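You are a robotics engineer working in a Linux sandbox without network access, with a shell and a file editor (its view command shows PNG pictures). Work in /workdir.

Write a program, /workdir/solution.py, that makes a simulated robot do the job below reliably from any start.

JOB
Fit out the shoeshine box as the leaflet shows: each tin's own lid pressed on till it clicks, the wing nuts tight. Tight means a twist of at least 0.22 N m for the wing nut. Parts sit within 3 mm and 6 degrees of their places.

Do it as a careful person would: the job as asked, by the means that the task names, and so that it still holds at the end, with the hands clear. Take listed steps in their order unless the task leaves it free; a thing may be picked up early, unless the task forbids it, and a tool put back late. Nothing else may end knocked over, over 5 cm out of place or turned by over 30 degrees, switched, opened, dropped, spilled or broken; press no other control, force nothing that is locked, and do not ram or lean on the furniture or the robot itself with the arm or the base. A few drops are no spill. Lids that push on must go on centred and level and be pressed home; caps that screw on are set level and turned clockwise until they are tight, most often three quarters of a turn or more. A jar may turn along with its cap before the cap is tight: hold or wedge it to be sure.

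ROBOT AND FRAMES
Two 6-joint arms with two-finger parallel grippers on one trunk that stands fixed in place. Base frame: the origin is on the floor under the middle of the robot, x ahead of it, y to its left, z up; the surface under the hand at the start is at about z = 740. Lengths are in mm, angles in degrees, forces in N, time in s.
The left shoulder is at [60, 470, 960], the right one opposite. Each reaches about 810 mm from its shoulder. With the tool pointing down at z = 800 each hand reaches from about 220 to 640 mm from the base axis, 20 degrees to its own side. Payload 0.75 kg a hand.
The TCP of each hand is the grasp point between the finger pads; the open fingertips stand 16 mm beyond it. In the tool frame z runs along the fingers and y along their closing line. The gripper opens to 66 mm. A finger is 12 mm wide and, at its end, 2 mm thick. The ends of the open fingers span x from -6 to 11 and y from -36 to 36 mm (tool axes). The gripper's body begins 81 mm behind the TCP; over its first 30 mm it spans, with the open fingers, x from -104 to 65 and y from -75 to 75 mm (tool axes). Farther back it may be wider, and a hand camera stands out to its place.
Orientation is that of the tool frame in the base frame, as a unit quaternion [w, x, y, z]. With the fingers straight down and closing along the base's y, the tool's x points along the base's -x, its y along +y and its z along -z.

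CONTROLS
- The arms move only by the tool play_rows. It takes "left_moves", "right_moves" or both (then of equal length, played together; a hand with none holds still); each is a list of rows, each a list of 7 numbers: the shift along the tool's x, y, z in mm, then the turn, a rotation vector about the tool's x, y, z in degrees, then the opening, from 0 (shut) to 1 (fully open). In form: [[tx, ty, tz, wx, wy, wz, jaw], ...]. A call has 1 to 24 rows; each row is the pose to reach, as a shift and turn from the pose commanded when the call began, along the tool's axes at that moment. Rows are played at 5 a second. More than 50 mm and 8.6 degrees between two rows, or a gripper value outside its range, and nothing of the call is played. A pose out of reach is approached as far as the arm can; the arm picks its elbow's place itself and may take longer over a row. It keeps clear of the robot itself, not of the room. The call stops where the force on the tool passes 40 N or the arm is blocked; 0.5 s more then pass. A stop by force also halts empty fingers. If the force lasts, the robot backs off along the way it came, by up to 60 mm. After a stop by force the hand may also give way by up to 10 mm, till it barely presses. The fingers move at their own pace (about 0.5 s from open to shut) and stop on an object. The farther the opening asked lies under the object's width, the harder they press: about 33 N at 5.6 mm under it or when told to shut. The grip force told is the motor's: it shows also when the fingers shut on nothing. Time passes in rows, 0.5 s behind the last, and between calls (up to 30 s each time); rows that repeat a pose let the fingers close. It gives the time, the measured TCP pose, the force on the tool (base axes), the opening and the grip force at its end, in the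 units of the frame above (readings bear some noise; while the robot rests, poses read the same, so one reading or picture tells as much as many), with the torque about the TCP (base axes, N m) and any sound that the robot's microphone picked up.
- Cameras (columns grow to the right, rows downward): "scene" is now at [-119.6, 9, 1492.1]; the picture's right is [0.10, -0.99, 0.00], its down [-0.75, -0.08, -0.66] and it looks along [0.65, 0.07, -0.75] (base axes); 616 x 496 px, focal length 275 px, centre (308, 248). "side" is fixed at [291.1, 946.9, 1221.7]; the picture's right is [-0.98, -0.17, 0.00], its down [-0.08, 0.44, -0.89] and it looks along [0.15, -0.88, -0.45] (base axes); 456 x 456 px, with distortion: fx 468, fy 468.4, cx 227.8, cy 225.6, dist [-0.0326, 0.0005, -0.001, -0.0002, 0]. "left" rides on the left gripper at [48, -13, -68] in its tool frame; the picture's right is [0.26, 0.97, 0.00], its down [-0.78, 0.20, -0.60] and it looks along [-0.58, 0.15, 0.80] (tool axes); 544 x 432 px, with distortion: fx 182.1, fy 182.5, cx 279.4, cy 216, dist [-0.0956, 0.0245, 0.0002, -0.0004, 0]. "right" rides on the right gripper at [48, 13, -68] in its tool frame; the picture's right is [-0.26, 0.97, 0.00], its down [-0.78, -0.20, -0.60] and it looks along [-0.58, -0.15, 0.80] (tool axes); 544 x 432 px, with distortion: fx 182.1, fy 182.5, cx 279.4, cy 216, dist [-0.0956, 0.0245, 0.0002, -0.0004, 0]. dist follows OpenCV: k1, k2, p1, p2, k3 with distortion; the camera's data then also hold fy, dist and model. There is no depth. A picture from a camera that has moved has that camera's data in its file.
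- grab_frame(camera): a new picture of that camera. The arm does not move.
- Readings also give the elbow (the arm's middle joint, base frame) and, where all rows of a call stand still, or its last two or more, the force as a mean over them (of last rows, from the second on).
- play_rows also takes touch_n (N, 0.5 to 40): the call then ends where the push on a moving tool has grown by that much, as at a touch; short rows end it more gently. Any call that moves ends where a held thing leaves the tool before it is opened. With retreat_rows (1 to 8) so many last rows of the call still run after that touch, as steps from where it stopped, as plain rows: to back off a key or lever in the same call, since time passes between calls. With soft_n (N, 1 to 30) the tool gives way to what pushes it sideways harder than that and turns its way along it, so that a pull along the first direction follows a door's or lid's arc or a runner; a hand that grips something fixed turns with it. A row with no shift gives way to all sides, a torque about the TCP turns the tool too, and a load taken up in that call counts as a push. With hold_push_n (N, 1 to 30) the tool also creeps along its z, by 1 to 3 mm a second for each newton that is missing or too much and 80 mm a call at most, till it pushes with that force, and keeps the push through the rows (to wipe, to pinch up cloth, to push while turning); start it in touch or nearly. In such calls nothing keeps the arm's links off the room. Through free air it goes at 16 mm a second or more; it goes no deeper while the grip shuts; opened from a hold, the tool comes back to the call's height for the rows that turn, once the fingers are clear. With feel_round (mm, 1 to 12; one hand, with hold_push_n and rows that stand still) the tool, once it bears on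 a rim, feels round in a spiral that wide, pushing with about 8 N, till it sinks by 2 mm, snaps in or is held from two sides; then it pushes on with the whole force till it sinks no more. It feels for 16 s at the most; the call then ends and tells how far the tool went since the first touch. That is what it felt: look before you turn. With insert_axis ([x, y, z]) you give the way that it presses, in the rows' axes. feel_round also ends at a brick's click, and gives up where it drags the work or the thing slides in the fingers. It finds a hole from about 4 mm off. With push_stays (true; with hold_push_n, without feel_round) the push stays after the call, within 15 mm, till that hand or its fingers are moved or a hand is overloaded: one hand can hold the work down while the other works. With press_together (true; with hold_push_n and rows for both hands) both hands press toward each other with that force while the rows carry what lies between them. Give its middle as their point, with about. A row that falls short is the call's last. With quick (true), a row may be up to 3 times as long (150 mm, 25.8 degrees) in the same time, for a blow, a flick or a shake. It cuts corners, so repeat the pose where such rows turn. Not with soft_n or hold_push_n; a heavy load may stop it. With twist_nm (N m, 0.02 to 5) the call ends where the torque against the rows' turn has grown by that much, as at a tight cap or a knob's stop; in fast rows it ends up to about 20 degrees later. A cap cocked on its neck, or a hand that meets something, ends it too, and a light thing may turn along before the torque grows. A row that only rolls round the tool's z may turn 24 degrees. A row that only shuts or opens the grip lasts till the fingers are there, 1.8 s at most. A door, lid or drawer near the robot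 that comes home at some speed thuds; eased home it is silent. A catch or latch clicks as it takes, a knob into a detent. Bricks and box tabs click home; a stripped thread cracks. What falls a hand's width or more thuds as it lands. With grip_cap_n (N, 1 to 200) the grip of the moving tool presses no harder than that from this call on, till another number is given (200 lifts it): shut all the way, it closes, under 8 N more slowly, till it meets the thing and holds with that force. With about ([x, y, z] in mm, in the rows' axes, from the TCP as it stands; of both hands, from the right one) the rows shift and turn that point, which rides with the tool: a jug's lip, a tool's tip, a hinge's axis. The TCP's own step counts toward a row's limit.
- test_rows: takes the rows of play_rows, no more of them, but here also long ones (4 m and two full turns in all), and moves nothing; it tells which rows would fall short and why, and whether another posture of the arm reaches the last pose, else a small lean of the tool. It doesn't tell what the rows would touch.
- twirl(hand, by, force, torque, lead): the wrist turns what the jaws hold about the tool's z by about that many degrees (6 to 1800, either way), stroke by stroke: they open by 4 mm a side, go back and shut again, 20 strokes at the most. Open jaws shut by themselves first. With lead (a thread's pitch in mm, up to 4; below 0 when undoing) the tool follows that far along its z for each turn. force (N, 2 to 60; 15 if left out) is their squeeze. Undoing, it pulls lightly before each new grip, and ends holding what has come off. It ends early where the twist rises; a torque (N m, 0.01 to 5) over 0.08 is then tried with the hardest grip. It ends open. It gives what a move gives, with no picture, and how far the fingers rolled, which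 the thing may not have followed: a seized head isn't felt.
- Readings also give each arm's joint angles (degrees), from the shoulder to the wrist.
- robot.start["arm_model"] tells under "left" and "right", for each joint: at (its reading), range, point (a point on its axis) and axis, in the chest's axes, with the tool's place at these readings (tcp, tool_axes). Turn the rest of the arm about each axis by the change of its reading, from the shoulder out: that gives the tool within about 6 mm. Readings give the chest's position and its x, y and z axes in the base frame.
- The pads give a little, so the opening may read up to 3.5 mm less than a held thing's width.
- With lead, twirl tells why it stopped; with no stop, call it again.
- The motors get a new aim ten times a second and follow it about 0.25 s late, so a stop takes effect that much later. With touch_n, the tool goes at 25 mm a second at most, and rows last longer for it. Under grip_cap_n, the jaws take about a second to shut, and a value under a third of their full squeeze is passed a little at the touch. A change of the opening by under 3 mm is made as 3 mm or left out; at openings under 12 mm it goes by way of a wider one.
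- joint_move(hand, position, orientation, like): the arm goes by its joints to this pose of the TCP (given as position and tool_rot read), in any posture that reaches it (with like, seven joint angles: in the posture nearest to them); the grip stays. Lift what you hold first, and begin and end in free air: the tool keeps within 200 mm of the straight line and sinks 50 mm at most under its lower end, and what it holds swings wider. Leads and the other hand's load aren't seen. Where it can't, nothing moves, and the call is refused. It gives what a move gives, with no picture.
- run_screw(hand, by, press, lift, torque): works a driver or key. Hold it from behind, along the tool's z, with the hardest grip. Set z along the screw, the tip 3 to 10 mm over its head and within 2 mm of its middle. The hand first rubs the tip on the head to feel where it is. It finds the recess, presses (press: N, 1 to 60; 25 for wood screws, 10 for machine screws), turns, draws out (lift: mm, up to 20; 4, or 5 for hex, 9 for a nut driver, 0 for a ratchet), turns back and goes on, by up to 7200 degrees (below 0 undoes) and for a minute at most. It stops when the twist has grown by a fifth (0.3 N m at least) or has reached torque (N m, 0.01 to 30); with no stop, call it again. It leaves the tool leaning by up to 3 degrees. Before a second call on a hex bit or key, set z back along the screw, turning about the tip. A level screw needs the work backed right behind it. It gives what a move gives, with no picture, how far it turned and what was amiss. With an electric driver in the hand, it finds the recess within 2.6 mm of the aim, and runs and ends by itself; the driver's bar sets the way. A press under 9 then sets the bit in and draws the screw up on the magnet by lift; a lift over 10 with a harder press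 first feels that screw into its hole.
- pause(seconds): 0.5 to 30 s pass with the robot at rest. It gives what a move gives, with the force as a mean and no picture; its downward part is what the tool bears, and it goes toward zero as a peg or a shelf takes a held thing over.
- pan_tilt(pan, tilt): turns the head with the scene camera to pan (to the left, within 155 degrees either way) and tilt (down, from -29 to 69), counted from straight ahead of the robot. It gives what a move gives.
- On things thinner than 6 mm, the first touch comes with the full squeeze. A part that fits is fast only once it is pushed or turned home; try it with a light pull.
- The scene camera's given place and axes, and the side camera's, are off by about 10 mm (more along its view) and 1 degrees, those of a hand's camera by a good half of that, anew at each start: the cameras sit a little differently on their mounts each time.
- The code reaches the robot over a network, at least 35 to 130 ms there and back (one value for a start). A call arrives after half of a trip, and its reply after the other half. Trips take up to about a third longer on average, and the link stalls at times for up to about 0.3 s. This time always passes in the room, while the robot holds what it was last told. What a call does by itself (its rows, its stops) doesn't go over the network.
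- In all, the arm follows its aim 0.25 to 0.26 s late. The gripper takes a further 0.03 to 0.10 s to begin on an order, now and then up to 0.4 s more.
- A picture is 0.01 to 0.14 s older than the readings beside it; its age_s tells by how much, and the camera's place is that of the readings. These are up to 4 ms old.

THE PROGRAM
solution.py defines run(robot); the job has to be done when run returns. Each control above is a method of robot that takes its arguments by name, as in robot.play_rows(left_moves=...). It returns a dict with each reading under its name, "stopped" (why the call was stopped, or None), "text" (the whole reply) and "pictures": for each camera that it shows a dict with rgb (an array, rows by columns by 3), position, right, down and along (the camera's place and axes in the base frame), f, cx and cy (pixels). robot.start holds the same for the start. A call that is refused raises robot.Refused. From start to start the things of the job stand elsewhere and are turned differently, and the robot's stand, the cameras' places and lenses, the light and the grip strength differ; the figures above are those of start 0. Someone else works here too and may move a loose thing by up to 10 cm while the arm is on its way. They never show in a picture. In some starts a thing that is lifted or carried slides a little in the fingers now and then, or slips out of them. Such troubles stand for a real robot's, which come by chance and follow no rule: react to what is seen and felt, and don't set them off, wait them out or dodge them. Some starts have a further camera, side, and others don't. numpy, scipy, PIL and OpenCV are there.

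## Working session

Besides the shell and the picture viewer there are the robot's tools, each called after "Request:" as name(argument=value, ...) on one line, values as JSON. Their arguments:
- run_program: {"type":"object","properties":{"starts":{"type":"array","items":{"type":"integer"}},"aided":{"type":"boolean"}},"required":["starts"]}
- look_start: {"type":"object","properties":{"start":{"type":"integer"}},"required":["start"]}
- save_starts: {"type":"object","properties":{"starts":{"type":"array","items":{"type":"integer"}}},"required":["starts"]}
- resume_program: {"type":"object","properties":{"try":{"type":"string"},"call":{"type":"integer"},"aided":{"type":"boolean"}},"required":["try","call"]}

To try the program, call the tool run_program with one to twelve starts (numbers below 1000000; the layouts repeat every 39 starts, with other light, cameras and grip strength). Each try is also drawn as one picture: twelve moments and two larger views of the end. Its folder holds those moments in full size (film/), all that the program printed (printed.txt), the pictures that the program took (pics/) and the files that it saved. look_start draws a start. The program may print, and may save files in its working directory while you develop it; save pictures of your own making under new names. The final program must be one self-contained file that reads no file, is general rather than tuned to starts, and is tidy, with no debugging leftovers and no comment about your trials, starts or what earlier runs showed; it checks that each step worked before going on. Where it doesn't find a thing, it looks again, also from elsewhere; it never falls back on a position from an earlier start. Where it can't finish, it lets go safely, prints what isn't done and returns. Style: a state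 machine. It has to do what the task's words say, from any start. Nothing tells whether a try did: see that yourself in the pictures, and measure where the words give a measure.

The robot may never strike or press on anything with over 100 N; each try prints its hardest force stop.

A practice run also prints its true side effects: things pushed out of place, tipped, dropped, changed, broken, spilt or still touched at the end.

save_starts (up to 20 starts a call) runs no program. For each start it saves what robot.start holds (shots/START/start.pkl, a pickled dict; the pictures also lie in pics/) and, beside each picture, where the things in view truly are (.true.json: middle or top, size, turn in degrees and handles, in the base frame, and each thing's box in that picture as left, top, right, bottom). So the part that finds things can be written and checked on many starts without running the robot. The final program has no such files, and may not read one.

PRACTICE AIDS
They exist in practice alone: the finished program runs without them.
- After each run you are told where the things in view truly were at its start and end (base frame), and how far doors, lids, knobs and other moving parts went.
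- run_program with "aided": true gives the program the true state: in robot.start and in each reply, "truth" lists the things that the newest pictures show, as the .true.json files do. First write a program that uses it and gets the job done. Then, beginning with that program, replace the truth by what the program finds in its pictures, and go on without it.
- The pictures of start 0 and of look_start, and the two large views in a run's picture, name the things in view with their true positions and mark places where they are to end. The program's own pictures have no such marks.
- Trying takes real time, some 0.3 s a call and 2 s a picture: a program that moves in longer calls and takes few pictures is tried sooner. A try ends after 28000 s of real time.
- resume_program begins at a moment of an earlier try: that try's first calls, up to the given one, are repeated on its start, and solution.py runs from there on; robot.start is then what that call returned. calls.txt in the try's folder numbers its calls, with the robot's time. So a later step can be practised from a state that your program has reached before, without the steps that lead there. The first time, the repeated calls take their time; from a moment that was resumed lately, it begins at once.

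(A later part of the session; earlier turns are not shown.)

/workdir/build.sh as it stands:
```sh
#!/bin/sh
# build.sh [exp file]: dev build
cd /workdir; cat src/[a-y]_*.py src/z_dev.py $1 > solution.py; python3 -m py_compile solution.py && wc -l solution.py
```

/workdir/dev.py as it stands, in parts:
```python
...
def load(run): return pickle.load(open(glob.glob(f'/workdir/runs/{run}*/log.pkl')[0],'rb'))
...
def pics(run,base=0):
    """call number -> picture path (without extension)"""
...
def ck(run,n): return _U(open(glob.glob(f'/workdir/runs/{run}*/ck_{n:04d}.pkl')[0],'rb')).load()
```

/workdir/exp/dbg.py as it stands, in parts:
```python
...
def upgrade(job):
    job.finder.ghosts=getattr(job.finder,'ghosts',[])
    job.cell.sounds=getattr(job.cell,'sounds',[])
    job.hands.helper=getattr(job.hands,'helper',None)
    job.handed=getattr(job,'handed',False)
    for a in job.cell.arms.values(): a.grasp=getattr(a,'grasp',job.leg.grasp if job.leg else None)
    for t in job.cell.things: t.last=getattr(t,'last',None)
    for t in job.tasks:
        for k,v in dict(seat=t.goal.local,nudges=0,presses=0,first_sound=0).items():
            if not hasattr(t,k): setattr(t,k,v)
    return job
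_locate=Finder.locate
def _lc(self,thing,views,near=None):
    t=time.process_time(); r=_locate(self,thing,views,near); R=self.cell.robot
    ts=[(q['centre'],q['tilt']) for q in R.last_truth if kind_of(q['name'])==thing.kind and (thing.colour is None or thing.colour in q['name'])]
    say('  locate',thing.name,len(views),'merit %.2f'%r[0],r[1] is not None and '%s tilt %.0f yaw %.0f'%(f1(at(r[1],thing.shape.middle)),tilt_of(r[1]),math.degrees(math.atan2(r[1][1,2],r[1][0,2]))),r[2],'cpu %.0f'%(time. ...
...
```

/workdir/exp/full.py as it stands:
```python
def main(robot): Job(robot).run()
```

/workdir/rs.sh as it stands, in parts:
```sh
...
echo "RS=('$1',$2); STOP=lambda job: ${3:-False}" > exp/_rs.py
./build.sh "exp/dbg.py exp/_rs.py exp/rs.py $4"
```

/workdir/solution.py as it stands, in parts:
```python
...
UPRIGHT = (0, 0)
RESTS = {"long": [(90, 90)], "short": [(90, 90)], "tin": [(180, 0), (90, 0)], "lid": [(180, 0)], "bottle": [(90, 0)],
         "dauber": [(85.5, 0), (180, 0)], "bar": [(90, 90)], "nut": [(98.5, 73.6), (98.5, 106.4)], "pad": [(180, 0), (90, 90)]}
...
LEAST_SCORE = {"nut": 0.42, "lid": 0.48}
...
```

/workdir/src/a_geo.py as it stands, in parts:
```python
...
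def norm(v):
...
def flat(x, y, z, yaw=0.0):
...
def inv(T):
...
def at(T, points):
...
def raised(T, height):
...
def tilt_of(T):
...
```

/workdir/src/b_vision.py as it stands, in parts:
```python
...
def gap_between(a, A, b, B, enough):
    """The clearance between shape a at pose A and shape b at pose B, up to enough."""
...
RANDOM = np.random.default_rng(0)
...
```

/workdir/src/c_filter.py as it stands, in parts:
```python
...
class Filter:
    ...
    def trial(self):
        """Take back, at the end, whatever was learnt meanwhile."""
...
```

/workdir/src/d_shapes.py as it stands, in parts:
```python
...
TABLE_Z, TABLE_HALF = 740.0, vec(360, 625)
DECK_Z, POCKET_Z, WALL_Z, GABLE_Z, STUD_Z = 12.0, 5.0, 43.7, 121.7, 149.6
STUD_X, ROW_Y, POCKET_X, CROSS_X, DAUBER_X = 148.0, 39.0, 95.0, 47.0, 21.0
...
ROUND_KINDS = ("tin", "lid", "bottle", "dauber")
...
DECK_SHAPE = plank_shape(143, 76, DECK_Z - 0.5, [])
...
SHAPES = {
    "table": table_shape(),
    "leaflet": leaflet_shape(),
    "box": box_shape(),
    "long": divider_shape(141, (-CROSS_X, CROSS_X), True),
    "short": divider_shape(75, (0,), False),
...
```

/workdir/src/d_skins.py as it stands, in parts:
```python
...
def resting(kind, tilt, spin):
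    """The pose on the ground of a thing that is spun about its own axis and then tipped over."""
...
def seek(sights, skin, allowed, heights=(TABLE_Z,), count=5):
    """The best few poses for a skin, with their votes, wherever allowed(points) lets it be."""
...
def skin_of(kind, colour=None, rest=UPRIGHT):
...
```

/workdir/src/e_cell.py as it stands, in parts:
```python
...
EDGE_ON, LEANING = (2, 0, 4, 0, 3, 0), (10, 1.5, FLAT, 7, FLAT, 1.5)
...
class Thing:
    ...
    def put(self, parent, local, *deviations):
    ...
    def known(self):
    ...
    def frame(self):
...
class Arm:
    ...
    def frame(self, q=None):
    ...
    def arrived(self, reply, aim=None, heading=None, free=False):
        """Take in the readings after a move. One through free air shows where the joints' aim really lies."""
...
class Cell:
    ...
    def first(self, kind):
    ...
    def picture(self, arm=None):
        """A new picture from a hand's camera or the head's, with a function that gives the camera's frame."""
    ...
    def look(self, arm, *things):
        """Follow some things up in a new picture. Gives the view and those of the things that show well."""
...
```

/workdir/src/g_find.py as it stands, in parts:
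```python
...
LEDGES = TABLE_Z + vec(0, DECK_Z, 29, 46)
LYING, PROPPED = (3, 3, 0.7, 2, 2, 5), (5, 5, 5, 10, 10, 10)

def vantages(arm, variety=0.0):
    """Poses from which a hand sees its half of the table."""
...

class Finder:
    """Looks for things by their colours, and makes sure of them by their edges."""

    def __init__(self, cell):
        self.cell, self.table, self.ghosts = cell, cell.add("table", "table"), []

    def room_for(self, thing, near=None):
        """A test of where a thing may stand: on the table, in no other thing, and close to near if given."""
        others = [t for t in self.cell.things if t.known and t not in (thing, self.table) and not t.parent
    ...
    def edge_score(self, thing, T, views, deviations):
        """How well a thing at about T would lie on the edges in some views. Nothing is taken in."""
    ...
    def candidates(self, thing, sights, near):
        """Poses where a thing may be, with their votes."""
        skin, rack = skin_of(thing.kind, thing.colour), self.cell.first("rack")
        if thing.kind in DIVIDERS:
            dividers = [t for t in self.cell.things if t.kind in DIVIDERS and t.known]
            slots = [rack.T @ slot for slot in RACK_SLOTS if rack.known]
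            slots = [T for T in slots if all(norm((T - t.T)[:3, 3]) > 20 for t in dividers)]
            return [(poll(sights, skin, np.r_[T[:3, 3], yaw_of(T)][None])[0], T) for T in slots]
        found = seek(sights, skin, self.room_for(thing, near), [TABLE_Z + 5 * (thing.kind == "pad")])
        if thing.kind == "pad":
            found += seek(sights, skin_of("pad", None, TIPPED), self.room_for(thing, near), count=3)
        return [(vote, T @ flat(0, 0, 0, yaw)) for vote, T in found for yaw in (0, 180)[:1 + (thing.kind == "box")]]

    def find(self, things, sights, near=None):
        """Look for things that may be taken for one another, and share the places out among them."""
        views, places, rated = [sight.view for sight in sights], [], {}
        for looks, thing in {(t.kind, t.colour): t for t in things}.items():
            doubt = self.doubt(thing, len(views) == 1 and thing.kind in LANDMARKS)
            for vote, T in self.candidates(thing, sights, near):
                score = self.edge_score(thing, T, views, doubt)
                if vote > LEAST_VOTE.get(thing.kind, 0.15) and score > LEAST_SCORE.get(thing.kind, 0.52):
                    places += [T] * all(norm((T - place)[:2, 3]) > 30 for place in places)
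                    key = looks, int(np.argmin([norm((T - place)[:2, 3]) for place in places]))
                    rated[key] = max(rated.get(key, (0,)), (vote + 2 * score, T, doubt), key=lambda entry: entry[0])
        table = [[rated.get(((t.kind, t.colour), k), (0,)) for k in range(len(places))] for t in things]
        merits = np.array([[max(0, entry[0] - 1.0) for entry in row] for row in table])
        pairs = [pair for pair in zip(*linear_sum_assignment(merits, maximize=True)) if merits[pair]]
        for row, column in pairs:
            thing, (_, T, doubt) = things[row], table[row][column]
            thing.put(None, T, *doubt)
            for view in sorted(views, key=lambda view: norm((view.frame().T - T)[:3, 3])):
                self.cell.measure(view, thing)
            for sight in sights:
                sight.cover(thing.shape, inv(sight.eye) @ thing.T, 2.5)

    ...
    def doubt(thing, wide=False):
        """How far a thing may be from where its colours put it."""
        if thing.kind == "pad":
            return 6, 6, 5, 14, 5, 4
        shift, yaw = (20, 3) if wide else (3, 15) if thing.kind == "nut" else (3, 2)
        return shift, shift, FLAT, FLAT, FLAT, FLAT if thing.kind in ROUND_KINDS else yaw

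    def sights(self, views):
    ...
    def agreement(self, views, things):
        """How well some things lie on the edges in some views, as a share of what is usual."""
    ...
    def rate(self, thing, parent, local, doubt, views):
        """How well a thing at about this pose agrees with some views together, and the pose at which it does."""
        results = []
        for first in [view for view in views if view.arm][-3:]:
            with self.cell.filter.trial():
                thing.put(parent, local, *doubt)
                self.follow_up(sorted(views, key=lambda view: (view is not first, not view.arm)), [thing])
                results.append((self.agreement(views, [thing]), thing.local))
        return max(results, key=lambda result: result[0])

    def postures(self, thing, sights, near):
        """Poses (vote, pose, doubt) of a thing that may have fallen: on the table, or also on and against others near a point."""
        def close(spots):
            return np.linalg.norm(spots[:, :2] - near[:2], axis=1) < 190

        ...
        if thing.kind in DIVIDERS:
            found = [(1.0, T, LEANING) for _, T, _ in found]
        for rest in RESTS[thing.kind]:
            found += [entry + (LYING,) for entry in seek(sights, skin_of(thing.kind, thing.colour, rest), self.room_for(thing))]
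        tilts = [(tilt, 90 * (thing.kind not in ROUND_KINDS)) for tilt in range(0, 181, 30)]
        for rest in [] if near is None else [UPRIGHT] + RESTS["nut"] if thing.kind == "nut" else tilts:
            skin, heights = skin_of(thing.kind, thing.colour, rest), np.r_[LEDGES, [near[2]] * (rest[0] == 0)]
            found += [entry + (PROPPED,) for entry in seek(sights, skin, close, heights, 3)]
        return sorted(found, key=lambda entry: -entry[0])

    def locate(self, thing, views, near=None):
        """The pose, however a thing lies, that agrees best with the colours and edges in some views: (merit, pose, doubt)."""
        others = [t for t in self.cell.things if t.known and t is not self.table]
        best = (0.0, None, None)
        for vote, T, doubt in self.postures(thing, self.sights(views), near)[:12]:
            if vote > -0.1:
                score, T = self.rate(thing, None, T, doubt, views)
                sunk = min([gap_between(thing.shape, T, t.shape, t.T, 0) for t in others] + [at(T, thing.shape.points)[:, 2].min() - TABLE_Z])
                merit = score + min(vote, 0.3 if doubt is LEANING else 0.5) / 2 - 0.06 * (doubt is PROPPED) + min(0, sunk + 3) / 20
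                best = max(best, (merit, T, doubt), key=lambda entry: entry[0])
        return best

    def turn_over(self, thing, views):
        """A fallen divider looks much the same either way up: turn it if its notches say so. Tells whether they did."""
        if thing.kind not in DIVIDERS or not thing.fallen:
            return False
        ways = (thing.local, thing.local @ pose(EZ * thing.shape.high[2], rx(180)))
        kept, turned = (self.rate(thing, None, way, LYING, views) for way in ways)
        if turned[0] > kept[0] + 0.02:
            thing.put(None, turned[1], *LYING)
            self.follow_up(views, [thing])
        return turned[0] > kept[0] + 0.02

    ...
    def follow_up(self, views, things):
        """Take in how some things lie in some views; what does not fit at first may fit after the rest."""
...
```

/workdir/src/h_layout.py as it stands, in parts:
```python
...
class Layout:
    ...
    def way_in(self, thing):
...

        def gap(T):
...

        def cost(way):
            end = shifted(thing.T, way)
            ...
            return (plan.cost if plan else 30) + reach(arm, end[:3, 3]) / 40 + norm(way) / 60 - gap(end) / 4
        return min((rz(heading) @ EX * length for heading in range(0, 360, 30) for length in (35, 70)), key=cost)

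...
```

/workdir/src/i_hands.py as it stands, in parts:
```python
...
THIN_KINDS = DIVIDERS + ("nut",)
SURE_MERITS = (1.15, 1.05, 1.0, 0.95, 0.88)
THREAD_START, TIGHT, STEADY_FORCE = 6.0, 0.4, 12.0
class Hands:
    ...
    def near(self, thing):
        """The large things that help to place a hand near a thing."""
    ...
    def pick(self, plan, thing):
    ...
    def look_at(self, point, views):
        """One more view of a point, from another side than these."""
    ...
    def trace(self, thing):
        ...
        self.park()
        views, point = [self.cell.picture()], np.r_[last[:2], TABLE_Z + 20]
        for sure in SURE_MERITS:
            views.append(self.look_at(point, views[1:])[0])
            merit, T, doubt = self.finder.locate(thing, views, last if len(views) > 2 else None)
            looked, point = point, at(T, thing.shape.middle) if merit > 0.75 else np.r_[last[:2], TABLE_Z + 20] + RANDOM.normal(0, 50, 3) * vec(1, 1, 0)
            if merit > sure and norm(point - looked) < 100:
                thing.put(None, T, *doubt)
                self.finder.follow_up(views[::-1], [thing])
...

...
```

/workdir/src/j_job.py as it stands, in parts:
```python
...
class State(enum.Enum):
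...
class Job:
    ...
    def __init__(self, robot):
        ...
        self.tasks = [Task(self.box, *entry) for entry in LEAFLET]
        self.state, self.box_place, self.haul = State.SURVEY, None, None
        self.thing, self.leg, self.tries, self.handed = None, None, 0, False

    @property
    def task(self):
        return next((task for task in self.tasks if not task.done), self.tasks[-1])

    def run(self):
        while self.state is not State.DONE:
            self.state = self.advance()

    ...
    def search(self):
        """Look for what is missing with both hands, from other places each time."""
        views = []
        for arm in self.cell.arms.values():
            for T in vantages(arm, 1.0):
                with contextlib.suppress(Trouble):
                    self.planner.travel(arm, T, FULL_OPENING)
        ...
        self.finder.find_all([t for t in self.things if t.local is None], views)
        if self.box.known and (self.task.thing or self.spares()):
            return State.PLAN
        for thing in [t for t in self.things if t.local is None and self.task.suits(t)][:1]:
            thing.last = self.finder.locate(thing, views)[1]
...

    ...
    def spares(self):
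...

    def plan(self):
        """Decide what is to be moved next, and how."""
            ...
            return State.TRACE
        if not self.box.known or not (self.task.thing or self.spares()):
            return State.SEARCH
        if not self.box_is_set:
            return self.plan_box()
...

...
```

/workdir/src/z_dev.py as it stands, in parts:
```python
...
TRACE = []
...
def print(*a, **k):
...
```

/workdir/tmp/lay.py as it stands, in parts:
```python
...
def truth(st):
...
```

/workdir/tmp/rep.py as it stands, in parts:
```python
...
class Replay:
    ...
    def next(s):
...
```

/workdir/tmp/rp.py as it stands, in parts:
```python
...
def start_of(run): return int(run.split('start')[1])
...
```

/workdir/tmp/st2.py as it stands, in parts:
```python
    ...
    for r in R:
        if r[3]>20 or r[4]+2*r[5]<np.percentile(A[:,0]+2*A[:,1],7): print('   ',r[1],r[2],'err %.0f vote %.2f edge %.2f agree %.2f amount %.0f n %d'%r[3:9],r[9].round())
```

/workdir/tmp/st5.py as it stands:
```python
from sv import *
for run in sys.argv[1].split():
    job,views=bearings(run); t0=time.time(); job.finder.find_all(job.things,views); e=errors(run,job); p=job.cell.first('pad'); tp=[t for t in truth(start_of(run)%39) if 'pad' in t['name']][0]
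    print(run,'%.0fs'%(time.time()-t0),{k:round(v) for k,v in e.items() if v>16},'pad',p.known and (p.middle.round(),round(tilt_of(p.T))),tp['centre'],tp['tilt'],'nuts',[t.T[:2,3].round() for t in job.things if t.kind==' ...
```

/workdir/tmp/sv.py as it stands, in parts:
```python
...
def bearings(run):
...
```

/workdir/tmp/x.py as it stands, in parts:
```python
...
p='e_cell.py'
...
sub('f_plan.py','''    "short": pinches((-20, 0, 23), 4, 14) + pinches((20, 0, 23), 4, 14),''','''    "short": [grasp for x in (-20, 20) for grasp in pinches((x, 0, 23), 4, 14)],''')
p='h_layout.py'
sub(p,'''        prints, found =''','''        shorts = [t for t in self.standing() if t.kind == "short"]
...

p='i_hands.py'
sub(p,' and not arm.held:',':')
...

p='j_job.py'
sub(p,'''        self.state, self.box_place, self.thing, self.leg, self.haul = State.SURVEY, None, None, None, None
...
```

```bash
cd /workdir && cat > tmp/st6.py <<'E'
from sv import *
for run in sys.argv[1].split():
    job,views=bearings(run); F=job.finder; pad=job.cell.first('pad'); S=F.sights(views); tp=[t for t in truth(start_of(run)%39) if 'pad' in t['name']][0]
    print(run,tp['centre'],tp['tilt'])
    for v,T in F.candidates(pad,S,None):
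        if v<0.15: continue
        e=F.edge_score(pad,T,views,F.doubt(pad)); near=sorted(views,key=lambda v:-norm((v.frame().T-T)[:3,3])); t0=time.time(); r,U=F.rate(pad,None,T,F.doubt(pad),near); pad.local=None
        print('  vote %.2f edge %.2f'%(v,e),at(T,pad.shape.middle).round(),round(tilt_of(T)),'rate %.2f'%r,at(U,pad.shape.middle).round(),round(tilt_of(U)),'low %.1f'%(at(U,pad.shape.points)[:,2].min()-740),'%.1fs'%(time.time()-t0))
E
./py tmp/st6.py "044_start187 036_start130 044_start190 044_start188 038_start135 035_start120 044_start185"
```

```text
044_start187 [263.0, -310.0, 753.0] 0
  vote 0.64 edge 0.76 [ 261. -317.  757.] 0 rate 0.95 [ 259. -311.  752.] 2 low -1.7 0.3s
  vote 0.47 edge 0.55 [ 214. -273.  757.] 0 rate 0.70 [ 214. -273.  757.] 0 low 5.0 0.5s
  vote 0.42 edge 0.37 [ 217. -257.  757.] 0 rate 0.43 [ 217. -257.  757.] 0 low 5.0 0.6s
  vote 0.60 edge 0.73 [ 264. -314.  753.] 25 rate 0.98 [ 264. -308.  740.] 6 low -15.5 0.3s
  vote 0.57 edge 0.74 [ 256. -313.  753.] 25 rate 0.86 [ 255. -312.  759.] 18 low 5.7 0.4s
  vote 0.43 edge 0.50 [ 222. -300.  753.] 25 rate 0.61 [ 222. -300.  753.] 25 low 0.0 0.6s
036_start130 [345.0, -328.0, 753.0] 26
  vote 0.64 edge 0.77 [ 339. -324.  757.] 0 rate 0.86 [ 342. -328.  751.] 15 low -4.0 0.3s
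  vote 0.65 edge 0.80 [ 343. -333.  753.] 25 rate 0.97 [ 344. -330.  752.] 30 low -3.0 0.3s
  vote 0.59 edge 0.75 [ 335. -327.  753.] 25 rate 0.88 [ 339. -328.  752.] 3 low -1.9 0.4s
  vote 0.39 edge 0.65 [ 330. -356.  753.] 25 rate 0.81 [ 334. -339.  754.] 5 low -0.4 0.5s
044_start190 [639.0, -374.0, 752.0] 25
  vote 0.39 edge 0.81 [ 635. -376.  753.] 25 rate 1.01 [ 635. -377.  751.] 25 low -1.6 0.4s
044_start188 [598.0, -480.0, 752.0] 25
  vote 0.53 edge 0.83 [ 602. -488.  753.] 25 rate 1.03 [ 601. -486.  752.] 25 low -0.1 0.4s
  vote 0.28 edge 0.77 [ 633. -492.  753.] 25 rate 1.03 [ 611. -484.  752.] 25 low -0.5 0.5s
038_start135 [395.0, -461.0, 754.0] 29
  vote 0.24 edge 0.76 [ 396. -467.  757.] 0 rate 1.05 [ 394. -465.  754.] 30 low -1.0 0.4s
  vote 0.50 edge 0.83 [ 392. -465.  753.] 25 rate 1.05 [ 394. -464.  754.] 31 low -1.0 0.3s
  vote 0.25 edge 0.72 [ 387. -467.  753.] 25 rate 0.75 [ 388. -457.  743.] 41 low -17.5 0.5s
  vote 0.22 edge 0.79 [ 426. -471.  753.] 25 rate 1.03 [ 406. -464.  752.] 29 low -2.1 0.5s
035_start120 [371.0, -400.0, 758.0] 21
  vote 0.55 edge 0.77 [ 370. -404.  757.] 0 rate 1.01 [ 370. -400.  758.] 20 low -0.2 0.4s
  vote 0.28 edge 0.62 [ 349. -371.  757.] 0 rate 0.70 [ 347. -368.  753.] 18 low -2.9 0.6s
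  vote 0.66 edge 0.80 [ 371. -399.  753.] 25 rate 1.01 [ 373. -399.  758.] 20 low -0.8 0.3s
  vote 0.42 edge 0.70 [ 363. -406.  753.] 25 rate 0.85 [ 368. -400.  754.] 10 low -5.0 0.5s
  vote 0.48 edge 0.65 [ 386. -436.  753.] 25 rate 0.80 [ 384. -420.  756.] 19 low 0.1 0.4s
044_start185 [371.0, -445.0, 753.0] 0
  vote 0.59 edge 0.78 [ 372. -444.  757.] 0 rate 1.02 [ 375. -447.  751.] 3 low -2.2 0.3s
  vote 0.34 edge 0.73 [ 392. -438.  757.] 0 rate 1.01 [ 381. -445.  751.] 3 low -2.2 0.5s
  vote 0.53 edge 0.76 [ 372. -441.  753.] 25 rate 1.02 [ 375. -445.  751.] 3 low -2.4 0.3s
  vote 0.50 edge 0.75 [ 374. -453.  753.] 25 rate 0.96 [ 375. -451.  746.] 7 low -7.4 0.4s
  vote 0.37 edge 0.72 [ 344. -454.  753.] 25 rate 0.83 [ 361. -454.  747.] 13 low -10.4 0.4s
```

```bash
cd /workdir && cat > tmp/e1.py <<'E'
from tmp.ed import *
sub('g_find.py','''            found += seek(sights, skin_of("pad", None, TIPPED), self.room_for(thing, near), count=3)
''','''            found += seek(sights, skin_of("pad", None, TIPPED), self.room_for(thing, near), count=3)
            found = [(vote, *self.rate(thing, None, T, WOBBLY, [sight.view for sight in sights])) for vote, T in found]
            found = [(vote + min(0, score - 0.95) + min(0, headroom(thing, T) + 3) / 20, T) for vote, score, T in found]
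''')
sub('g_find.py','''            return 6, 6, 5, 14, 5, 4
''','''            return 3, 3, 2, 4, 2, 2
''')
sub('g_find.py','LYING, PROPPED = (3, 3, 0.7, 2, 2, 5), (5, 5, 5, 10, 10, 10)','LYING, WOBBLY, PROPPED = (3, 3, 0.7, 2, 2, 5), (6, 6, 5, 14, 5, 4), (5, 5, 5, 10, 10, 10)')
sub('g_find.py','''class Finder:''','''def headroom(thing, T):
    """How high a thing at T is over the table."""
    return at(T, thing.shape.points)[:, 2].min() - TABLE_Z


def nearest_first(views, T):
    return sorted(views, key=lambda view: norm((view.frame().T - T)[:3, 3]))


class Finder:''')
sub('g_find.py','''            for view in sorted(views, key=lambda view: norm((view.frame().T - T)[:3, 3])):
''','''            for view in nearest_first(views, T):
''')
cut('g_find.py','        results = []\n        for first in','    def postures','''        results, views = [], nearest_first(views, parent.T @ local if parent else local)
        for first in [view for view in views if view.arm][:3] or views:
            with self.cell.filter.trial():
                thing.put(parent, local, *doubt)
                self.follow_up(sorted(views, key=lambda view: view is not first), [thing])
                results.append((self.agreement(views, [thing]), thing.local))
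        return max(results, key=lambda result: result[0])

''')
cut('g_find.py','''        tilts = [(tilt, 90''','    def turn_over','''        tilts = [(tilt, 90 * (thing.kind not in ROUND_KINDS)) for tilt in range(0, 181, 30)]
        for rest in [] if near is None else [UPRIGHT] + RESTS["nut"] if thing.kind == "nut" else tilts:
            skin, heights = skin_of(thing.kind, thing.colour, rest), np.r_[LEDGES, [near[2]] * (rest[0] == 0)]
            found += [entry + (PROPPED,) for entry in seek(sights, skin, close, heights, 3)]
        found = [entry for entry in sorted(found, key=lambda entry: -entry[0])[:12] if entry[0] > -0.1]
        box = self.cell.first("box")
        if near is not None and thing.kind in ("tin", "lid") and box.known:
            floors = [box.T @ flat(x, y, DECK_Z) for x in (-POCKET_X, 0, POCKET_X) for y in (-ROW_Y, ROW_Y)]
            found += [(0.1, T @ resting(thing.kind, tilt, 0), PROPPED) for T in floors if close(T[None, :3, 3]) for tilt in (0, 180)]
        return found

    def locate(self, thing, views, last=None, propped=False):
        """The pose, however a thing lies, that agrees best with the colours and edges in some views: (merit, pose, doubt)."""
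        others = [t for t in self.cell.things if t.known and t is not self.table]

        def gap(T):
            return min([gap_between(thing.shape, T, t.shape, t.T, 3) for t in others] + [headroom(thing, T)])

        best = (0.0, None, None)
        for vote, T, doubt in self.postures(thing, self.sights(views), last if propped else None):
            score, T = self.rate(thing, None, T, doubt, views)
            merit = score + min(vote, 0.5) / 2 + min(0, gap(T) + 2) / 20
            merit -= (doubt is PROPPED) * (0.06 + 0.2 * (gap(raised(T, -7)) > -1))
            merit -= 0 if last is None else min(0.1, norm((T[:3, 3] - last)[:2]) / 2000)
            best = max(best, (merit, T, doubt), key=lambda entry: entry[0])
        return best

''')
sub('g_find.py','found = [(1.0, T, LEANING) for','found = [(0.4, T, LEANING) for')
cut('i_hands.py','''        views, point = [self.cell.picture()], np.r_[last[:2], TABLE_Z + 20]''','''                thing.put(None, T, *doubt)''','''        views, point = [self.cell.picture()], np.r_[last[:2], TABLE_Z + 20]
        for sure in SURE_MERITS:
            views.append(self.look_at(point, views[1:])[0])
            merit, T, doubt = self.finder.locate(thing, views, last, len(views) > 2)
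            looked, point = point, at(T, thing.shape.middle) if merit > 0.7 else np.r_[last[:2] + RANDOM.normal(0, 50, 2), TABLE_Z + 20]
            if merit > sure and norm(point - looked) < (10 if doubt is PROPPED else 100):
''')
sub('i_hands.py','SURE_MERITS = (1.15, 1.05, 1.0, 0.95, 0.88)','SURE_MERITS = (1.12, 1.02, 0.96, 0.92, 0.88, 0.85)')
sub('j_job.py','''        if not self.box.known or not (self.task.thing or self.spares()):
            return State.SEARCH
''','''        if not self.has_work or self.searches < 2 and not all(thing.known for thing in self.things):
            return State.SEARCH
''')
sub('j_job.py','''        if self.box.known and (self.task.thing or self.spares()):
            return State.PLAN
''','''        if self.has_work:
            return State.PLAN
''')
sub('j_job.py','''        views = []
        for arm in self.cell.arms.values():
            for T in vantages(arm, 1.0):''','''        views = []
        self.searches += 1
        for arm in self.cell.arms.values():
            for T in vantages(arm, 1.0):''')
sub('j_job.py','''    def plan(self):''','''    @property
    def has_work(self):
        """Whether the box and a part for the task at hand are known."""
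        return self.box.known and bool(self.task.thing or self.spares())

    def plan(self):''')
sub('j_job.py','self.state, self.box_place, self.haul = State.SURVEY, None, None','self.state, self.searches, self.box_place, self.haul = State.SURVEY, 0, None, None')
sub('exp/dbg.py',"    job.handed=","    job.searches=getattr(job,'searches',0)\n    job.handed=")
sub('exp/dbg.py','def _lc(self,thing,views,near=None):\n    t=time.process_time(); r=_locate(self,thing,views,near)','def _lc(self,thing,views,*a):\n    t=time.process_time(); r=_locate(self,thing,views,*a)')
E
./py tmp/e1.py; sed -n '/def trial/,/^$/p' src/c_filter.py; sed -n '/^def gap_between/,/^$/p' src/*.py; ./py tmp/st5.py "044_start188 044_start187 036_start130 044_start185"
```

```text
    def trial(self):
        """Take back, at the end, whatever was learnt meanwhile."""
        cov, states = self.cov.copy(), [dict(vars(owner)) for owner, _ in self.owners]
        try:
            yield
        finally:
            self.cov = cov
            for (owner, _), state in zip(self.owners, states):
                vars(owner).update(state)

def gap_between(a, A, b, B, enough):
    """The clearance between shape a at pose A and shape b at pose B, up to enough."""
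    if norm(at(A, a.middle) - at(B, b.middle)) > a.radius + b.radius + enough:
        return enough
    T = inv(B) @ A
    return min(b.distance(at(T, a.probes), enough), a.distance(at(inv(T), b.probes), enough))

044_start188 24s {} pad (array([ 600., -487.,  752.]), 25) [598.0, -480.0, 752.0] 25 nuts [array([423., -24.]), array([ 291., -212.])]
044_start187 16s {} pad (array([ 261., -312.,  751.]), 2) [263.0, -310.0, 753.0] 0 nuts [array([ 385., -471.]), array([ 325., -277.])]
036_start130 15s {} pad (array([ 339., -328.,  754.]), 16) [345.0, -328.0, 753.0] 26 nuts [array([433., -66.]), array([ 677., -267.])]
044_start185 16s {'wing nut': 999} pad (array([ 375., -448.,  751.]), 3) [371.0, -445.0, 753.0] 0 nuts [array([ 605., -258.])]
```

```bash
cd /workdir && grep -n "DECK" src/d_shapes.py; cat > tmp/lo.py <<'E'
# lo.py RUN ck "calls" [name]: offline locate of the lost thing with recorded views
from rp import *
from dev import *
def views_at(job,run,calls,base=0):
    L=load(run); P=pics(run,base); out=[]
    for c in calls:
        o=next(L[i][2] for i in range(c-base,-1,-1) if 'left_position' in L[i][2])
        for a in job.cell.arms.values(): a.arrived(o)
        d=dict(L[c-base][2]['pictures'][L[c-base][1]['camera']]); d['rgb']=cv2.imread(P[c]+'.png')[:,:,::-1]; cam=L[c-base][1]['camera']
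        class R:
            def grab_frame(s,camera): return dict(pictures={camera:d})
        job.cell.robot=R(); arm=job.cell.arms.get(cam)
        out.append(job.cell.look(arm,*[t for t in (job.box,job.layout.bar) if t.known and (t is job.box or t.seated)])[0] if arm else job.cell.picture())
    return out
if __name__=='__main__':
    run=sys.argv[1]; job=ck(run,int(sys.argv[2])); job.finder.ghosts=[]; thing=next(t for t in job.things if t.lost); last=thing.last[:3,3]; print(thing.name,last)
    V=[]
    for c in eval(sys.argv[3]):
        V+=views_at(job,run,[c])
        if len(V)>1:
            t0=time.time(); m,T,d=job.finder.locate(thing,V,last,len(V)>2); print(len(V),'%.2f'%m,T is not None and (at(T,thing.shape.middle).round(),round(tilt_of(T))),d,'%.0fs'%(time.time()-t0),flush=True)
E
./py tmp/lo.py 044_start191 245 "[246,248,250,253,256]"
```

```text
6:DECK_Z, POCKET_Z, WALL_Z, GABLE_Z, STUD_Z = 12.0, 5.0, 43.7, 121.7, 149.6
18:    s.outline([(-x_in, -y_in, DECK_Z), (x_in, -y_in, DECK_Z), (x_in, y_in, DECK_Z), (-x_in, y_in, DECK_Z)])
29:        s.well(19.9, DECK_Z, POCKET_Z, (a * POCKET_X, ROW_Y))
30:        s.well(6.0, DECK_Z, POCKET_Z, (a * DAUBER_X, ROW_Y))
33:            s.line((a * x_in, b * y_in, DECK_Z), (a * x_in, b * y_in, WALL_Z))
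35:            s.block((a * x_in, a * (x_in - 9)), (b * 2.5, b * 8.5), (DECK_Z, WALL_Z), foot=0)
39:                s.block(a * CROSS_X + c * vec(2.5, 8.5), (b * y_in, b * (y_in - 6)), (DECK_Z, WALL_Z), foot=0)
41:        s.well(28.3, DECK_Z, POCKET_Z, (x, -ROW_Y))
238:DECK_SHAPE = plank_shape(143, 76, DECK_Z - 0.5, [])
brown tin [429.44  93.97 871.33]
2 0.49 (array([760., 657., 768.]), 90) (3, 3, 0.7, 2, 2, 5) 2s
3 0.92 (array([362., 126., 753.]), 170) (5, 5, 5, 10, 10, 10) 12s
4 1.09 (array([437., 128., 762.]), 178) (5, 5, 5, 10, 10, 10) 23s
5 1.10 (array([438., 128., 762.]), 177) (5, 5, 5, 10, 10, 10) 26s
```

```bash
cd /workdir && sed -n 10,22p src/d_shapes.py; cat > tmp/t.py <<'E'
from lo import *
job=ck('044_start191',245); job.searches=2; thing=next(t for t in job.things if t.lost); thing.last=None
for dx,dy in ((0,0),(-8,3),(8,-3)):
    thing.put(None,flat(437+dx,128+dy,752)@resting('tin',180,0),1,1,1,1,1,1); print(at(inv(job.box.T),thing.middle))
    t0=time.time()
    try:
        s=job.plan(); p=job.leg; print(s,p and (p.arm.hand,p.cost,p.goal and p.goal.T[:3,3],180-tilt_of(p.pick.tool)),time.time()-t0)
    except Trouble as e: print(e)
E
./py tmp/t.py
```

```text
ROUND_KINDS = ("tin", "lid", "bottle", "dauber")


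def box_shape():
    """Origin under its middle, x along it, the tins' row and the label toward -y."""
    s = Shape()
    x_out, x_in, y_out, y_in, y_top, y_foot = 153.0, 143.15, 85.8, 76.1, 25.7, 75.8
    s.outline([(-x_out, -y_out, 0), (x_out, -y_out, 0), (x_out, y_out, 0), (-x_out, y_out, 0)])
    s.outline([(-x_in, -y_in, DECK_Z), (x_in, -y_in, DECK_Z), (x_in, y_in, DECK_Z), (-x_in, y_in, DECK_Z)])
    s.solid(corners((-x_in, x_in), (-y_in, y_in), (0, POCKET_Z - 0.5)))
    for a in (-1, 1):
        s.solid(corners((-x_out, x_out), (a * y_out, a * y_in), (0, WALL_Z)))
        s.line((-x_out, a * y_out, WALL_Z), (x_out, a * y_out, WALL_Z))
[-83.8   32.21  22.59]
State.SLIDE None 18.007781505584717
[-88.17  24.87  22.59]
State.APPROACH ('left', 0.9313747303608904, None, 10.000000000000028) 2.744920253753662
[-79.43  39.55  22.59]
State.SLIDE None 17.60134983062744
```

```bash
cd /workdir && cat > tmp/e1.py <<'E'
from tmp.ed import *
sub('g_find.py','''        others = [t for t in self.cell.things if t.known and t is not self.table]

        def gap(T):
            return min([gap_between(thing.shape, T, t.shape, t.T, 3) for t in others] + [headroom(thing, T)])
''','''        others = [(t.shape, t.T) for t in self.cell.things if t.known and t is not self.table]
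        deck = [(DECK_SHAPE, T) for shape, T in others if shape is SHAPES["box"]]

        def gap(T, solids):
            return min([gap_between(thing.shape, T, *solid, 3) for solid in solids] + [headroom(thing, T)])
''')
sub('g_find.py','min(0, gap(T) + 2)','min(0, gap(T, others) + 2)')
sub('g_find.py','gap(raised(T, -7)) > -1','gap(raised(T, -7), others + deck) > -1')
sub('h_layout.py','for length in (35, 70))','for length in (10, 35, 70))')
E
./py tmp/e1.py; ./build.sh "exp/dbg.py exp/full.py"
```

```text
3324 solution.py
```

Request:
run_program(starts=[194,190], aided=true)

```text
start 194: the program ran to its end; ended at 1075 s after 473 calls; force stops 0; side effects: none; picture: runs/045_start194/film.png
truly, at the start (base frame, mm): shoeshine box middle [524.0, 9.0, 815.0], turned 12.0 degrees; long divider middle [458.0, -275.0, 764.0], turned 0.0 degrees; short divider middle [459.0, -317.0, 764.0], turned 0.0 degrees; short divider middle [459.0, -359.0, 764.0], turned 0.0 degrees; small black polish tin middle [491.0, 180.0, 751.0], turned 26.0 degrees; small brown polish tin middle [443.0, 350.0, 751.0], turned -50.0 degrees; small neutral polish tin middle [298.0, 486.0, 751.0], turned -62.0 degrees; blue-capped bottle middle [390.0, 213.0, 784.0], turned 178.0 degrees; red-capped bottle middle [634.0, 261.0, 784.0], turned 8.0 degrees; round dauber middle [718.0, -406.0, 782.0], turned 172.0 degrees; round dauber middle [603.0, -562.0, 782.0], turned 15.0 degrees; footrest bar middle [297.0, -73.0, 748.0], turned -94.0 degrees; rubber-topped foot pad middle [453.0, -184.0, 753.0], turned -171.0 degrees; black tin lid middle [302.0, 376.0, 745.0], turned -115.0 degrees; brown tin lid middle [266.0, 163.0, 745.0], turned -28.0 degrees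; neutral tin lid middle [307.0, 285.0, 745.0], turned -94.0 degrees
truly, at the end (base frame, mm): shoeshine box middle [450.0, 29.0, 815.0], turned -81.0 degrees; long divider middle [450.0, 29.0, 770.0], turned 99.0 degrees; short divider middle [443.0, 76.0, 770.0], turned -171.0 degrees; short divider middle [457.0, -17.0, 770.0], turned -171.0 degrees; small black polish tin middle [399.0, 115.0, 756.0], turned -133.0 degrees; small brown polish tin middle [411.0, 22.0, 756.0], turned -105.0 degrees; small neutral polish tin middle [422.0, -71.0, 760.0], turned -4.0 degrees; blue-capped bottle middle [410.0, 253.0, 784.0], turned 178.0 degrees; red-capped bottle middle [634.0, 261.0, 784.0], turned 8.0 degrees; round dauber middle [718.0, -406.0, 782.0], turned 172.0 degrees; round dauber middle [603.0, -562.0, 782.0], turned 15.0 degrees; footrest bar middle [297.0, -73.0, 748.0], turned -94.0 degrees; rubber-topped foot pad middle [453.0, -184.0, 753.0], turned -171.0 degrees; black tin lid middle [302.0, 376.0, 745.0], turned -115.0 degrees; brown tin lid middle [266.0, 163.0, 745.0], turned -28.0 degrees; neutral tin lid middle [307.0, 285.0, 745.0], turned -94.0 degrees
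[245] PICK: a move was cut short: stopped in row 6 (left hand): the held thing left the tool; the commanded pose is now the measured one
[420] CHECK: the neutral tin does not sit right
[423] PLAN: there is no way to bring the neutral tin
[436] CHECK: the neutral tin does not sit right
[439] PLAN: there is no way to bring the neutral tin
[449] CHECK: the neutral tin does not sit right
[452] PLAN: there is no way to bring the neutral tin
[471] CHECK: the neutral tin does not sit right
[473] not done: neutral tin, black lid, brown lid, neutral lid, blue bottle, dauber, dauber, red bottle, bar, nut, nut, pad
[473] calls 474 real 1296 cpu 536

start 190: the program ran to its end; ended at 2025 s after 1148 calls; force stops 0; side effects: shine holder was pushed out of place; picture: runs/045_start190/film.png
truly, at the start (base frame, mm): shoeshine box middle [505.0, 3.0, 815.0], turned -123.0 degrees; long divider middle [491.0, -216.0, 764.0], turned -2.0 degrees; short divider middle [489.0, -258.0, 764.0], turned -2.0 degrees; short divider middle [487.0, -300.0, 764.0], turned -2.0 degrees; small black polish tin middle [359.0, 392.0, 751.0], turned 0.0 degrees; small brown polish tin middle [612.0, 367.0, 751.0], turned -47.0 degrees; small neutral polish tin middle [508.0, 268.0, 751.0], turned -90.0 degrees; blue-capped bottle middle [412.0, 314.0, 784.0], turned -37.0 degrees; red-capped bottle middle [509.0, 391.0, 784.0], turned 74.0 degrees; round dauber middle [303.0, -509.0, 782.0], turned 62.0 degrees; round dauber middle [276.0, -205.0, 782.0], turned -84.0 degrees; footrest bar middle [293.0, 38.0, 748.0], turned -87.0 degrees; rubber-topped foot pad middle [639.0, -374.0, 752.0], turned 98.0 degrees; black tin lid middle [291.0, 497.0, 745.0],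 turned -108.0 degrees; brown tin lid middle [387.0, 233.0, 745.0], turned -2.0 degrees; neutral tin lid middle [409.0, 504.0, 745.0], turned -178.0 degrees
truly, at the end (base frame, mm): shoeshine box middle [455.0, 25.0, 815.0], turned -82.0 degrees; long divider middle [455.0, 25.0, 770.0], turned 98.0 degrees; short divider middle [449.0, 71.0, 770.0], turned 8.0 degrees; short divider middle [461.0, -22.0, 770.0], turned -172.0 degrees; small black polish tin middle [403.0, 114.0, 756.0], turned -147.0 degrees; small brown polish tin middle [415.0, 21.0, 756.0], turned -75.0 degrees; small neutral polish tin middle [428.0, -76.0, 756.0], turned 30.0 degrees; blue-capped bottle middle [482.0, 124.0, 789.0], turned -119.0 degrees; red-capped bottle middle [506.0, -64.0, 789.0], turned -5.0 degrees; round dauber middle [496.0, 9.0, 787.0], turned 56.0 degrees; round dauber middle [490.0, 51.0, 787.0], turned -142.0 degrees; footrest bar middle [454.0, 25.0, 870.0], turned -82.0 degrees; rubber-topped foot pad middle [570.0, -417.0, 754.0], turned 91.0 degrees; black tin lid middle [403.0, 114.0, 764.0], turned 26.0 degrees; brown tin lid middle [415.0, 21.0, 764.0], turned 80.0 degrees; neutral tin lid middle [428.0, -76.0, 764.0], turned 85.0 degrees
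[1148] not done: pad
[1148] calls 1149 real 2057 cpu 325
```

```bash
cd /workdir
grep "==\|>>>\|locate\|!!\|verify" runs/045_start194/trace.txt | cut -c1-220 | sed -n '/^== \[3[0-9][0-9]-/,$p' | head -70
```

```text
== [301-301] t514 cpu0 CHECK -> LOOK_OVER 
== [301-303] t519 cpu0 LOOK_OVER -> PLAN 
== [303-303] t519 cpu1 PLAN -> APPROACH brown tin at (442.1 352.3 740.0) -> box left cost 0.1 lean 5 drop 0
== [303-305] t523 cpu0 APPROACH -> PICK 
== [305-312] t529 cpu0 PICK -> INSERT 
== [312-330] t550 cpu2 INSERT -> VERIFY 
[333]   verify tin 0.91 1.03 1.05 1.09 d (0.2 -0.5 0.1 0.1 0.3 0.0)
== [330-333] t556 cpu1 VERIFY -> CHECK (0.6 0.1 0.3) true in box (0.8 -39.6 5.0) tilt 0
== [333-333] t556 cpu0 CHECK -> LOOK_OVER 
== [333-336] t563 cpu0 LOOK_OVER -> PLAN 
== [336-336] t563 cpu3 PLAN -> APPROACH neutral tin at (296.5 488.6 740.0) -> box left cost 9.6 lean 25 drop 10
== [336-339] t572 cpu0 APPROACH -> PICK 
== [339-345] t578 cpu0 PICK -> INSERT 
== [345-361] t599 cpu2 INSERT -> VERIFY 
[368]   verify tin 0.67 1.08 0.56 1.07 0.68 1.05 d (0.3 -7.8 2.6 -8.4 -0.5 -0.1)
== [361-368] t617 cpu3 VERIFY -> CHECK (7.8 2.6 8.4) true in box (95.1 -45.4 4.0) tilt 9
== [368-368] t617 cpu0 CHECK -> NUDGE 
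== [368-376] t631 cpu1 NUDGE -> VERIFY 
[382]   verify tin 0.74 0.94 0.73 1.00 0.72 0.98 d (-1.1 -6.6 3.2 -7.9 0.0 0.2)
== [376-382] t643 cpu3 VERIFY -> CHECK (6.7 3.2 7.9) true in box (94.2 -44.3 4.0) tilt 8
== [382-382] t643 cpu0 CHECK -> NUDGE 
== [382-389] t657 cpu0 NUDGE -> VERIFY 
[395]   verify tin 0.67 0.91 0.77 0.97 0.84 0.97 d (-1.2 -5.8 3.0 -7.8 -0.1 -0.1)
== [389-395] t673 cpu2 VERIFY -> CHECK (5.9 3.0 7.8) true in box (94.4 -43.3 4.0) tilt 8
== [395-395] t673 cpu0 CHECK -> NUDGE 
== [395-402] t686 cpu1 NUDGE -> VERIFY 
[408]   verify tin 0.76 0.88 0.76 0.97 0.87 0.96 d (-1.1 -5.1 2.7 -7.6 -0.3 -0.0)
== [402-408] t702 cpu3 VERIFY -> CHECK (5.2 2.7 7.6) true in box (94.4 -43.3 4.0) tilt 8
== [408-408] t702 cpu0 CHECK -> NUDGE 
== [408-414] t715 cpu0 NUDGE -> VERIFY 
[420]   verify tin 0.73 0.98 0.83 0.95 0.84 1.00 d (-1.7 -5.5 2.7 -8.0 0.7 0.1)
== [414-420] t728 cpu2 VERIFY -> CHECK (5.7 2.7 8.0) true in box (94.4 -43.3 4.0) tilt 8
>>> CHECK: the neutral tin does not sit right
== [420-420] t728 cpu0 CHECK -> RECOVER 
== [420-420] t728 cpu0 RECOVER -> LOOK_OVER 
== [420-423] t736 cpu0 LOOK_OVER -> PLAN 
>>> PLAN: there is no way to bring the neutral tin
== [423-423] t736 cpu97 PLAN -> RECOVER 
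== [423-423] t736 cpu0 RECOVER -> LOOK_OVER 
== [423-424] t736 cpu0 LOOK_OVER -> PLAN missing ['neutral tin']
== [424-424] t736 cpu0 PLAN -> TRACE 
[428]   locate neutral tin 2 merit 0.73 (205.4 316.6 750.6) tilt 180 yaw 0 (3, 3, 0.7, 2, 2, 5) cpu 2 true [([422.0, -71.0, 760.0], 8)]
[432]   locate neutral tin 3 merit 1.03 (424.5 -68.6 754.9) tilt 172 yaw -118 (5, 5, 5, 10, 10, 10) cpu 8 true [([422.0, -71.0, 760.0], 8)]
[436]   locate neutral tin 4 merit 1.05 (424.4 -69.0 758.4) tilt 7 yaw 12 (5, 5, 5, 10, 10, 10) cpu 15 true [([422.0, -71.0, 760.0], 8)]
== [424-436] t803 cpu27 TRACE -> CHECK 
>>> CHECK: the neutral tin does not sit right
== [436-436] t803 cpu0 CHECK -> RECOVER 
== [436-436] t803 cpu0 RECOVER -> LOOK_OVER 
== [436-439] t824 cpu0 LOOK_OVER -> PLAN 
>>> PLAN: there is no way to bring the neutral tin
== [439-439] t824 cpu99 PLAN -> RECOVER 
== [439-439] t824 cpu0 RECOVER -> LOOK_OVER 
== [439-440] t824 cpu0 LOOK_OVER -> PLAN missing ['neutral tin']
== [440-440] t824 cpu0 PLAN -> TRACE 
[444]   locate neutral tin 2 merit 0.62 (550.8 -646.4 767.6) tilt 90 yaw 43 (3, 3, 0.7, 2, 2, 5) cpu 2 true [([422.0, -71.0, 760.0], 8)]
[447]   locate neutral tin 3 merit 1.05 (422.7 -69.4 754.7) tilt 175 yaw -159 (5, 5, 5, 10, 10, 10) cpu 10 true [([422.0, -71.0, 760.0], 8)]
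[449]   locate neutral tin 4 merit 1.14 (424.6 -68.8 757.9) tilt 8 yaw 6 (5, 5, 5, 10, 10, 10) cpu 19 true [([422.0, -71.0, 760.0], 8)]
== [440-449] t886 cpu33 TRACE -> CHECK 
>>> CHECK: the neutral tin does not sit right
== [449-449] t886 cpu0 CHECK -> RECOVER 
== [449-449] t886 cpu0 RECOVER -> LOOK_OVER 
== [449-452] t911 cpu0 LOOK_OVER -> PLAN 
>>> PLAN: there is no way to bring the neutral tin
== [452-452] t911 cpu99 PLAN -> RECOVER 
== [452-452] t911 cpu0 RECOVER -> LOOK_OVER 
== [452-453] t911 cpu0 LOOK_OVER -> PLAN missing ['neutral tin']
== [453-453] t911 cpu0 PLAN -> TRACE 
[457]   locate neutral tin 2 merit 0.54 (705.0 -293.3 750.6) tilt 180 yaw 0 (3, 3, 0.7, 2, 2, 5) cpu 2 true [([422.0, -71.0, 760.0], 8)]
[460]   locate neutral tin 3 merit 1.06 (424.0 -68.4 758.6) tilt 7 yaw 10 (5, 5, 5, 10, 10, 10) cpu 9 true [([422.0, -71.0, 760.0], 8)]
[465]   locate neutral tin 4 merit 1.08 (410.6 23.7 755.1) tilt 2 yaw -32 (5, 5, 5, 10, 10, 10) cpu 19 true [([422.0, -71.0, 760.0], 8)]
```

```bash
cd /workdir && grep "==\|>>>\|locate\|!!\|verify\|refind" runs/045_start190/trace.txt | cut -c1-220 | tail -n 62
```

```text
== [1000-1003] t1570 cpu4 TRACE -> LOOK_OVER 
== [1003-1005] t1577 cpu0 LOOK_OVER -> PLAN 
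== [1005-1005] t1577 cpu7 PLAN -> SLIDE 
== [1005-1016] t1604 cpu1 SLIDE -> LOOK_OVER 
== [1016-1018] t1609 cpu0 LOOK_OVER -> PLAN missing ['foot pad']
== [1018-1018] t1609 cpu0 PLAN -> TRACE 
[1021]   locate foot pad 2 merit 1.30 (625.0 -390.0 751.7) tilt 27 yaw 5 (3, 3, 2, 4, 2, 2) cpu 3 true [([630.0, -389.0, 752.0], 25)]
== [1018-1021] t1614 cpu3 TRACE -> LOOK_OVER 
== [1021-1023] t1621 cpu0 LOOK_OVER -> PLAN 
== [1023-1023] t1621 cpu7 PLAN -> SLIDE 
== [1023-1034] t1647 cpu1 SLIDE -> LOOK_OVER 
== [1034-1036] t1652 cpu0 LOOK_OVER -> PLAN missing ['foot pad']
== [1036-1036] t1652 cpu0 PLAN -> TRACE 
[1039]   locate foot pad 2 merit 1.29 (622.7 -391.0 752.9) tilt 27 yaw 7 (3, 3, 2, 4, 2, 2) cpu 4 true [([628.0, -390.0, 752.0], 25)]
== [1036-1039] t1656 cpu4 TRACE -> LOOK_OVER 
== [1039-1041] t1664 cpu0 LOOK_OVER -> PLAN 
== [1041-1041] t1664 cpu7 PLAN -> SLIDE 
== [1041-1052] t1690 cpu1 SLIDE -> LOOK_OVER 
== [1052-1054] t1695 cpu0 LOOK_OVER -> PLAN missing ['foot pad']
== [1054-1054] t1695 cpu0 PLAN -> TRACE 
[1057]   locate foot pad 2 merit 1.27 (621.9 -392.8 751.5) tilt 27 yaw 6 (3, 3, 2, 4, 2, 2) cpu 4 true [([627.0, -391.0, 752.0], 25)]
== [1054-1057] t1700 cpu4 TRACE -> LOOK_OVER 
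== [1057-1059] t1708 cpu0 LOOK_OVER -> PLAN 
== [1059-1059] t1708 cpu7 PLAN -> SLIDE 
== [1059-1070] t1735 cpu1 SLIDE -> LOOK_OVER 
== [1070-1072] t1740 cpu0 LOOK_OVER -> PLAN missing ['foot pad']
== [1072-1072] t1740 cpu0 PLAN -> TRACE 
[1075]   locate foot pad 2 merit 1.14 (623.0 -395.7 750.2) tilt 23 yaw 5 (3, 3, 2, 4, 2, 2) cpu 3 true [([627.0, -392.0, 752.0], 25)]
== [1072-1075] t1745 cpu3 TRACE -> LOOK_OVER 
== [1075-1077] t1752 cpu0 LOOK_OVER -> PLAN 
== [1077-1077] t1752 cpu7 PLAN -> SLIDE 
== [1077-1089] t1778 cpu1 SLIDE -> LOOK_OVER 
== [1089-1092] t1784 cpu0 LOOK_OVER -> PLAN missing ['foot pad']
== [1092-1092] t1784 cpu0 PLAN -> TRACE 
[1095]   locate foot pad 2 merit 1.06 (610.7 -391.9 750.4) tilt 25 yaw 7 (3, 3, 2, 4, 2, 2) cpu 4 true [([616.0, -391.0, 753.0], 26)]
[1098]   locate foot pad 3 merit 1.11 (611.8 -392.7 751.7) tilt 25 yaw 7 (3, 3, 2, 4, 2, 2) cpu 16 true [([616.0, -391.0, 753.0], 26)]
== [1092-1098] t1800 cpu21 TRACE -> LOOK_OVER 
== [1098-1100] t1820 cpu0 LOOK_OVER -> PLAN 
== [1100-1100] t1820 cpu6 PLAN -> SLIDE 
== [1100-1107] t1844 cpu1 SLIDE -> LOOK_OVER 
== [1107-1109] t1849 cpu0 LOOK_OVER -> PLAN missing ['foot pad']
== [1109-1109] t1849 cpu0 PLAN -> TRACE 
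[1112]   locate foot pad 2 merit 1.20 (612.9 -392.5 751.7) tilt 27 yaw 7 (3, 3, 2, 4, 2, 2) cpu 3 true [([618.0, -391.0, 752.0], 25)]
== [1109-1112] t1854 cpu4 TRACE -> LOOK_OVER 
== [1112-1114] t1861 cpu0 LOOK_OVER -> PLAN 
== [1114-1114] t1861 cpu6 PLAN -> SLIDE 
== [1114-1125] t1888 cpu1 SLIDE -> LOOK_OVER 
== [1125-1127] t1893 cpu0 LOOK_OVER -> PLAN missing ['foot pad']
== [1127-1127] t1893 cpu0 PLAN -> TRACE 
[1130]   locate foot pad 2 merit 0.96 (606.1 -392.6 753.1) tilt 28 yaw 9 (3, 3, 2, 4, 2, 2) cpu 4 true [([612.0, -392.0, 753.0], 28)]
[1133]   locate foot pad 3 merit 0.93 (606.2 -393.7 753.7) tilt 29 yaw 8 (3, 3, 2, 4, 2, 2) cpu 16 true [([612.0, -392.0, 753.0], 28)]
[1136]   locate foot pad 4 merit 0.94 (606.8 -393.7 753.6) tilt 28 yaw 7 (3, 3, 2, 4, 2, 2) cpu 22 true [([612.0, -392.0, 753.0], 28)]
[1138]   locate foot pad 5 merit 0.92 (606.8 -393.5 753.5) tilt 29 yaw 7 (3, 3, 2, 4, 2, 2) cpu 30 true [([612.0, -392.0, 753.0], 28)]
== [1127-1138] t1961 cpu73 TRACE -> LOOK_OVER 
== [1138-1140] t1995 cpu0 LOOK_OVER -> PLAN 
== [1140-1140] t1995 cpu7 PLAN -> SLIDE 
== [1140-1146] t2019 cpu2 SLIDE -> LOOK_OVER 
== [1146-1148] t2025 cpu0 LOOK_OVER -> PLAN missing ['foot pad']
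== [1148-1148] t2025 cpu0 PLAN -> FINISH 
>>> not done: pad
== [1148-1148] t2025 cpu0 FINISH -> DONE 
>>> calls 1149 real 2057 cpu 325
```

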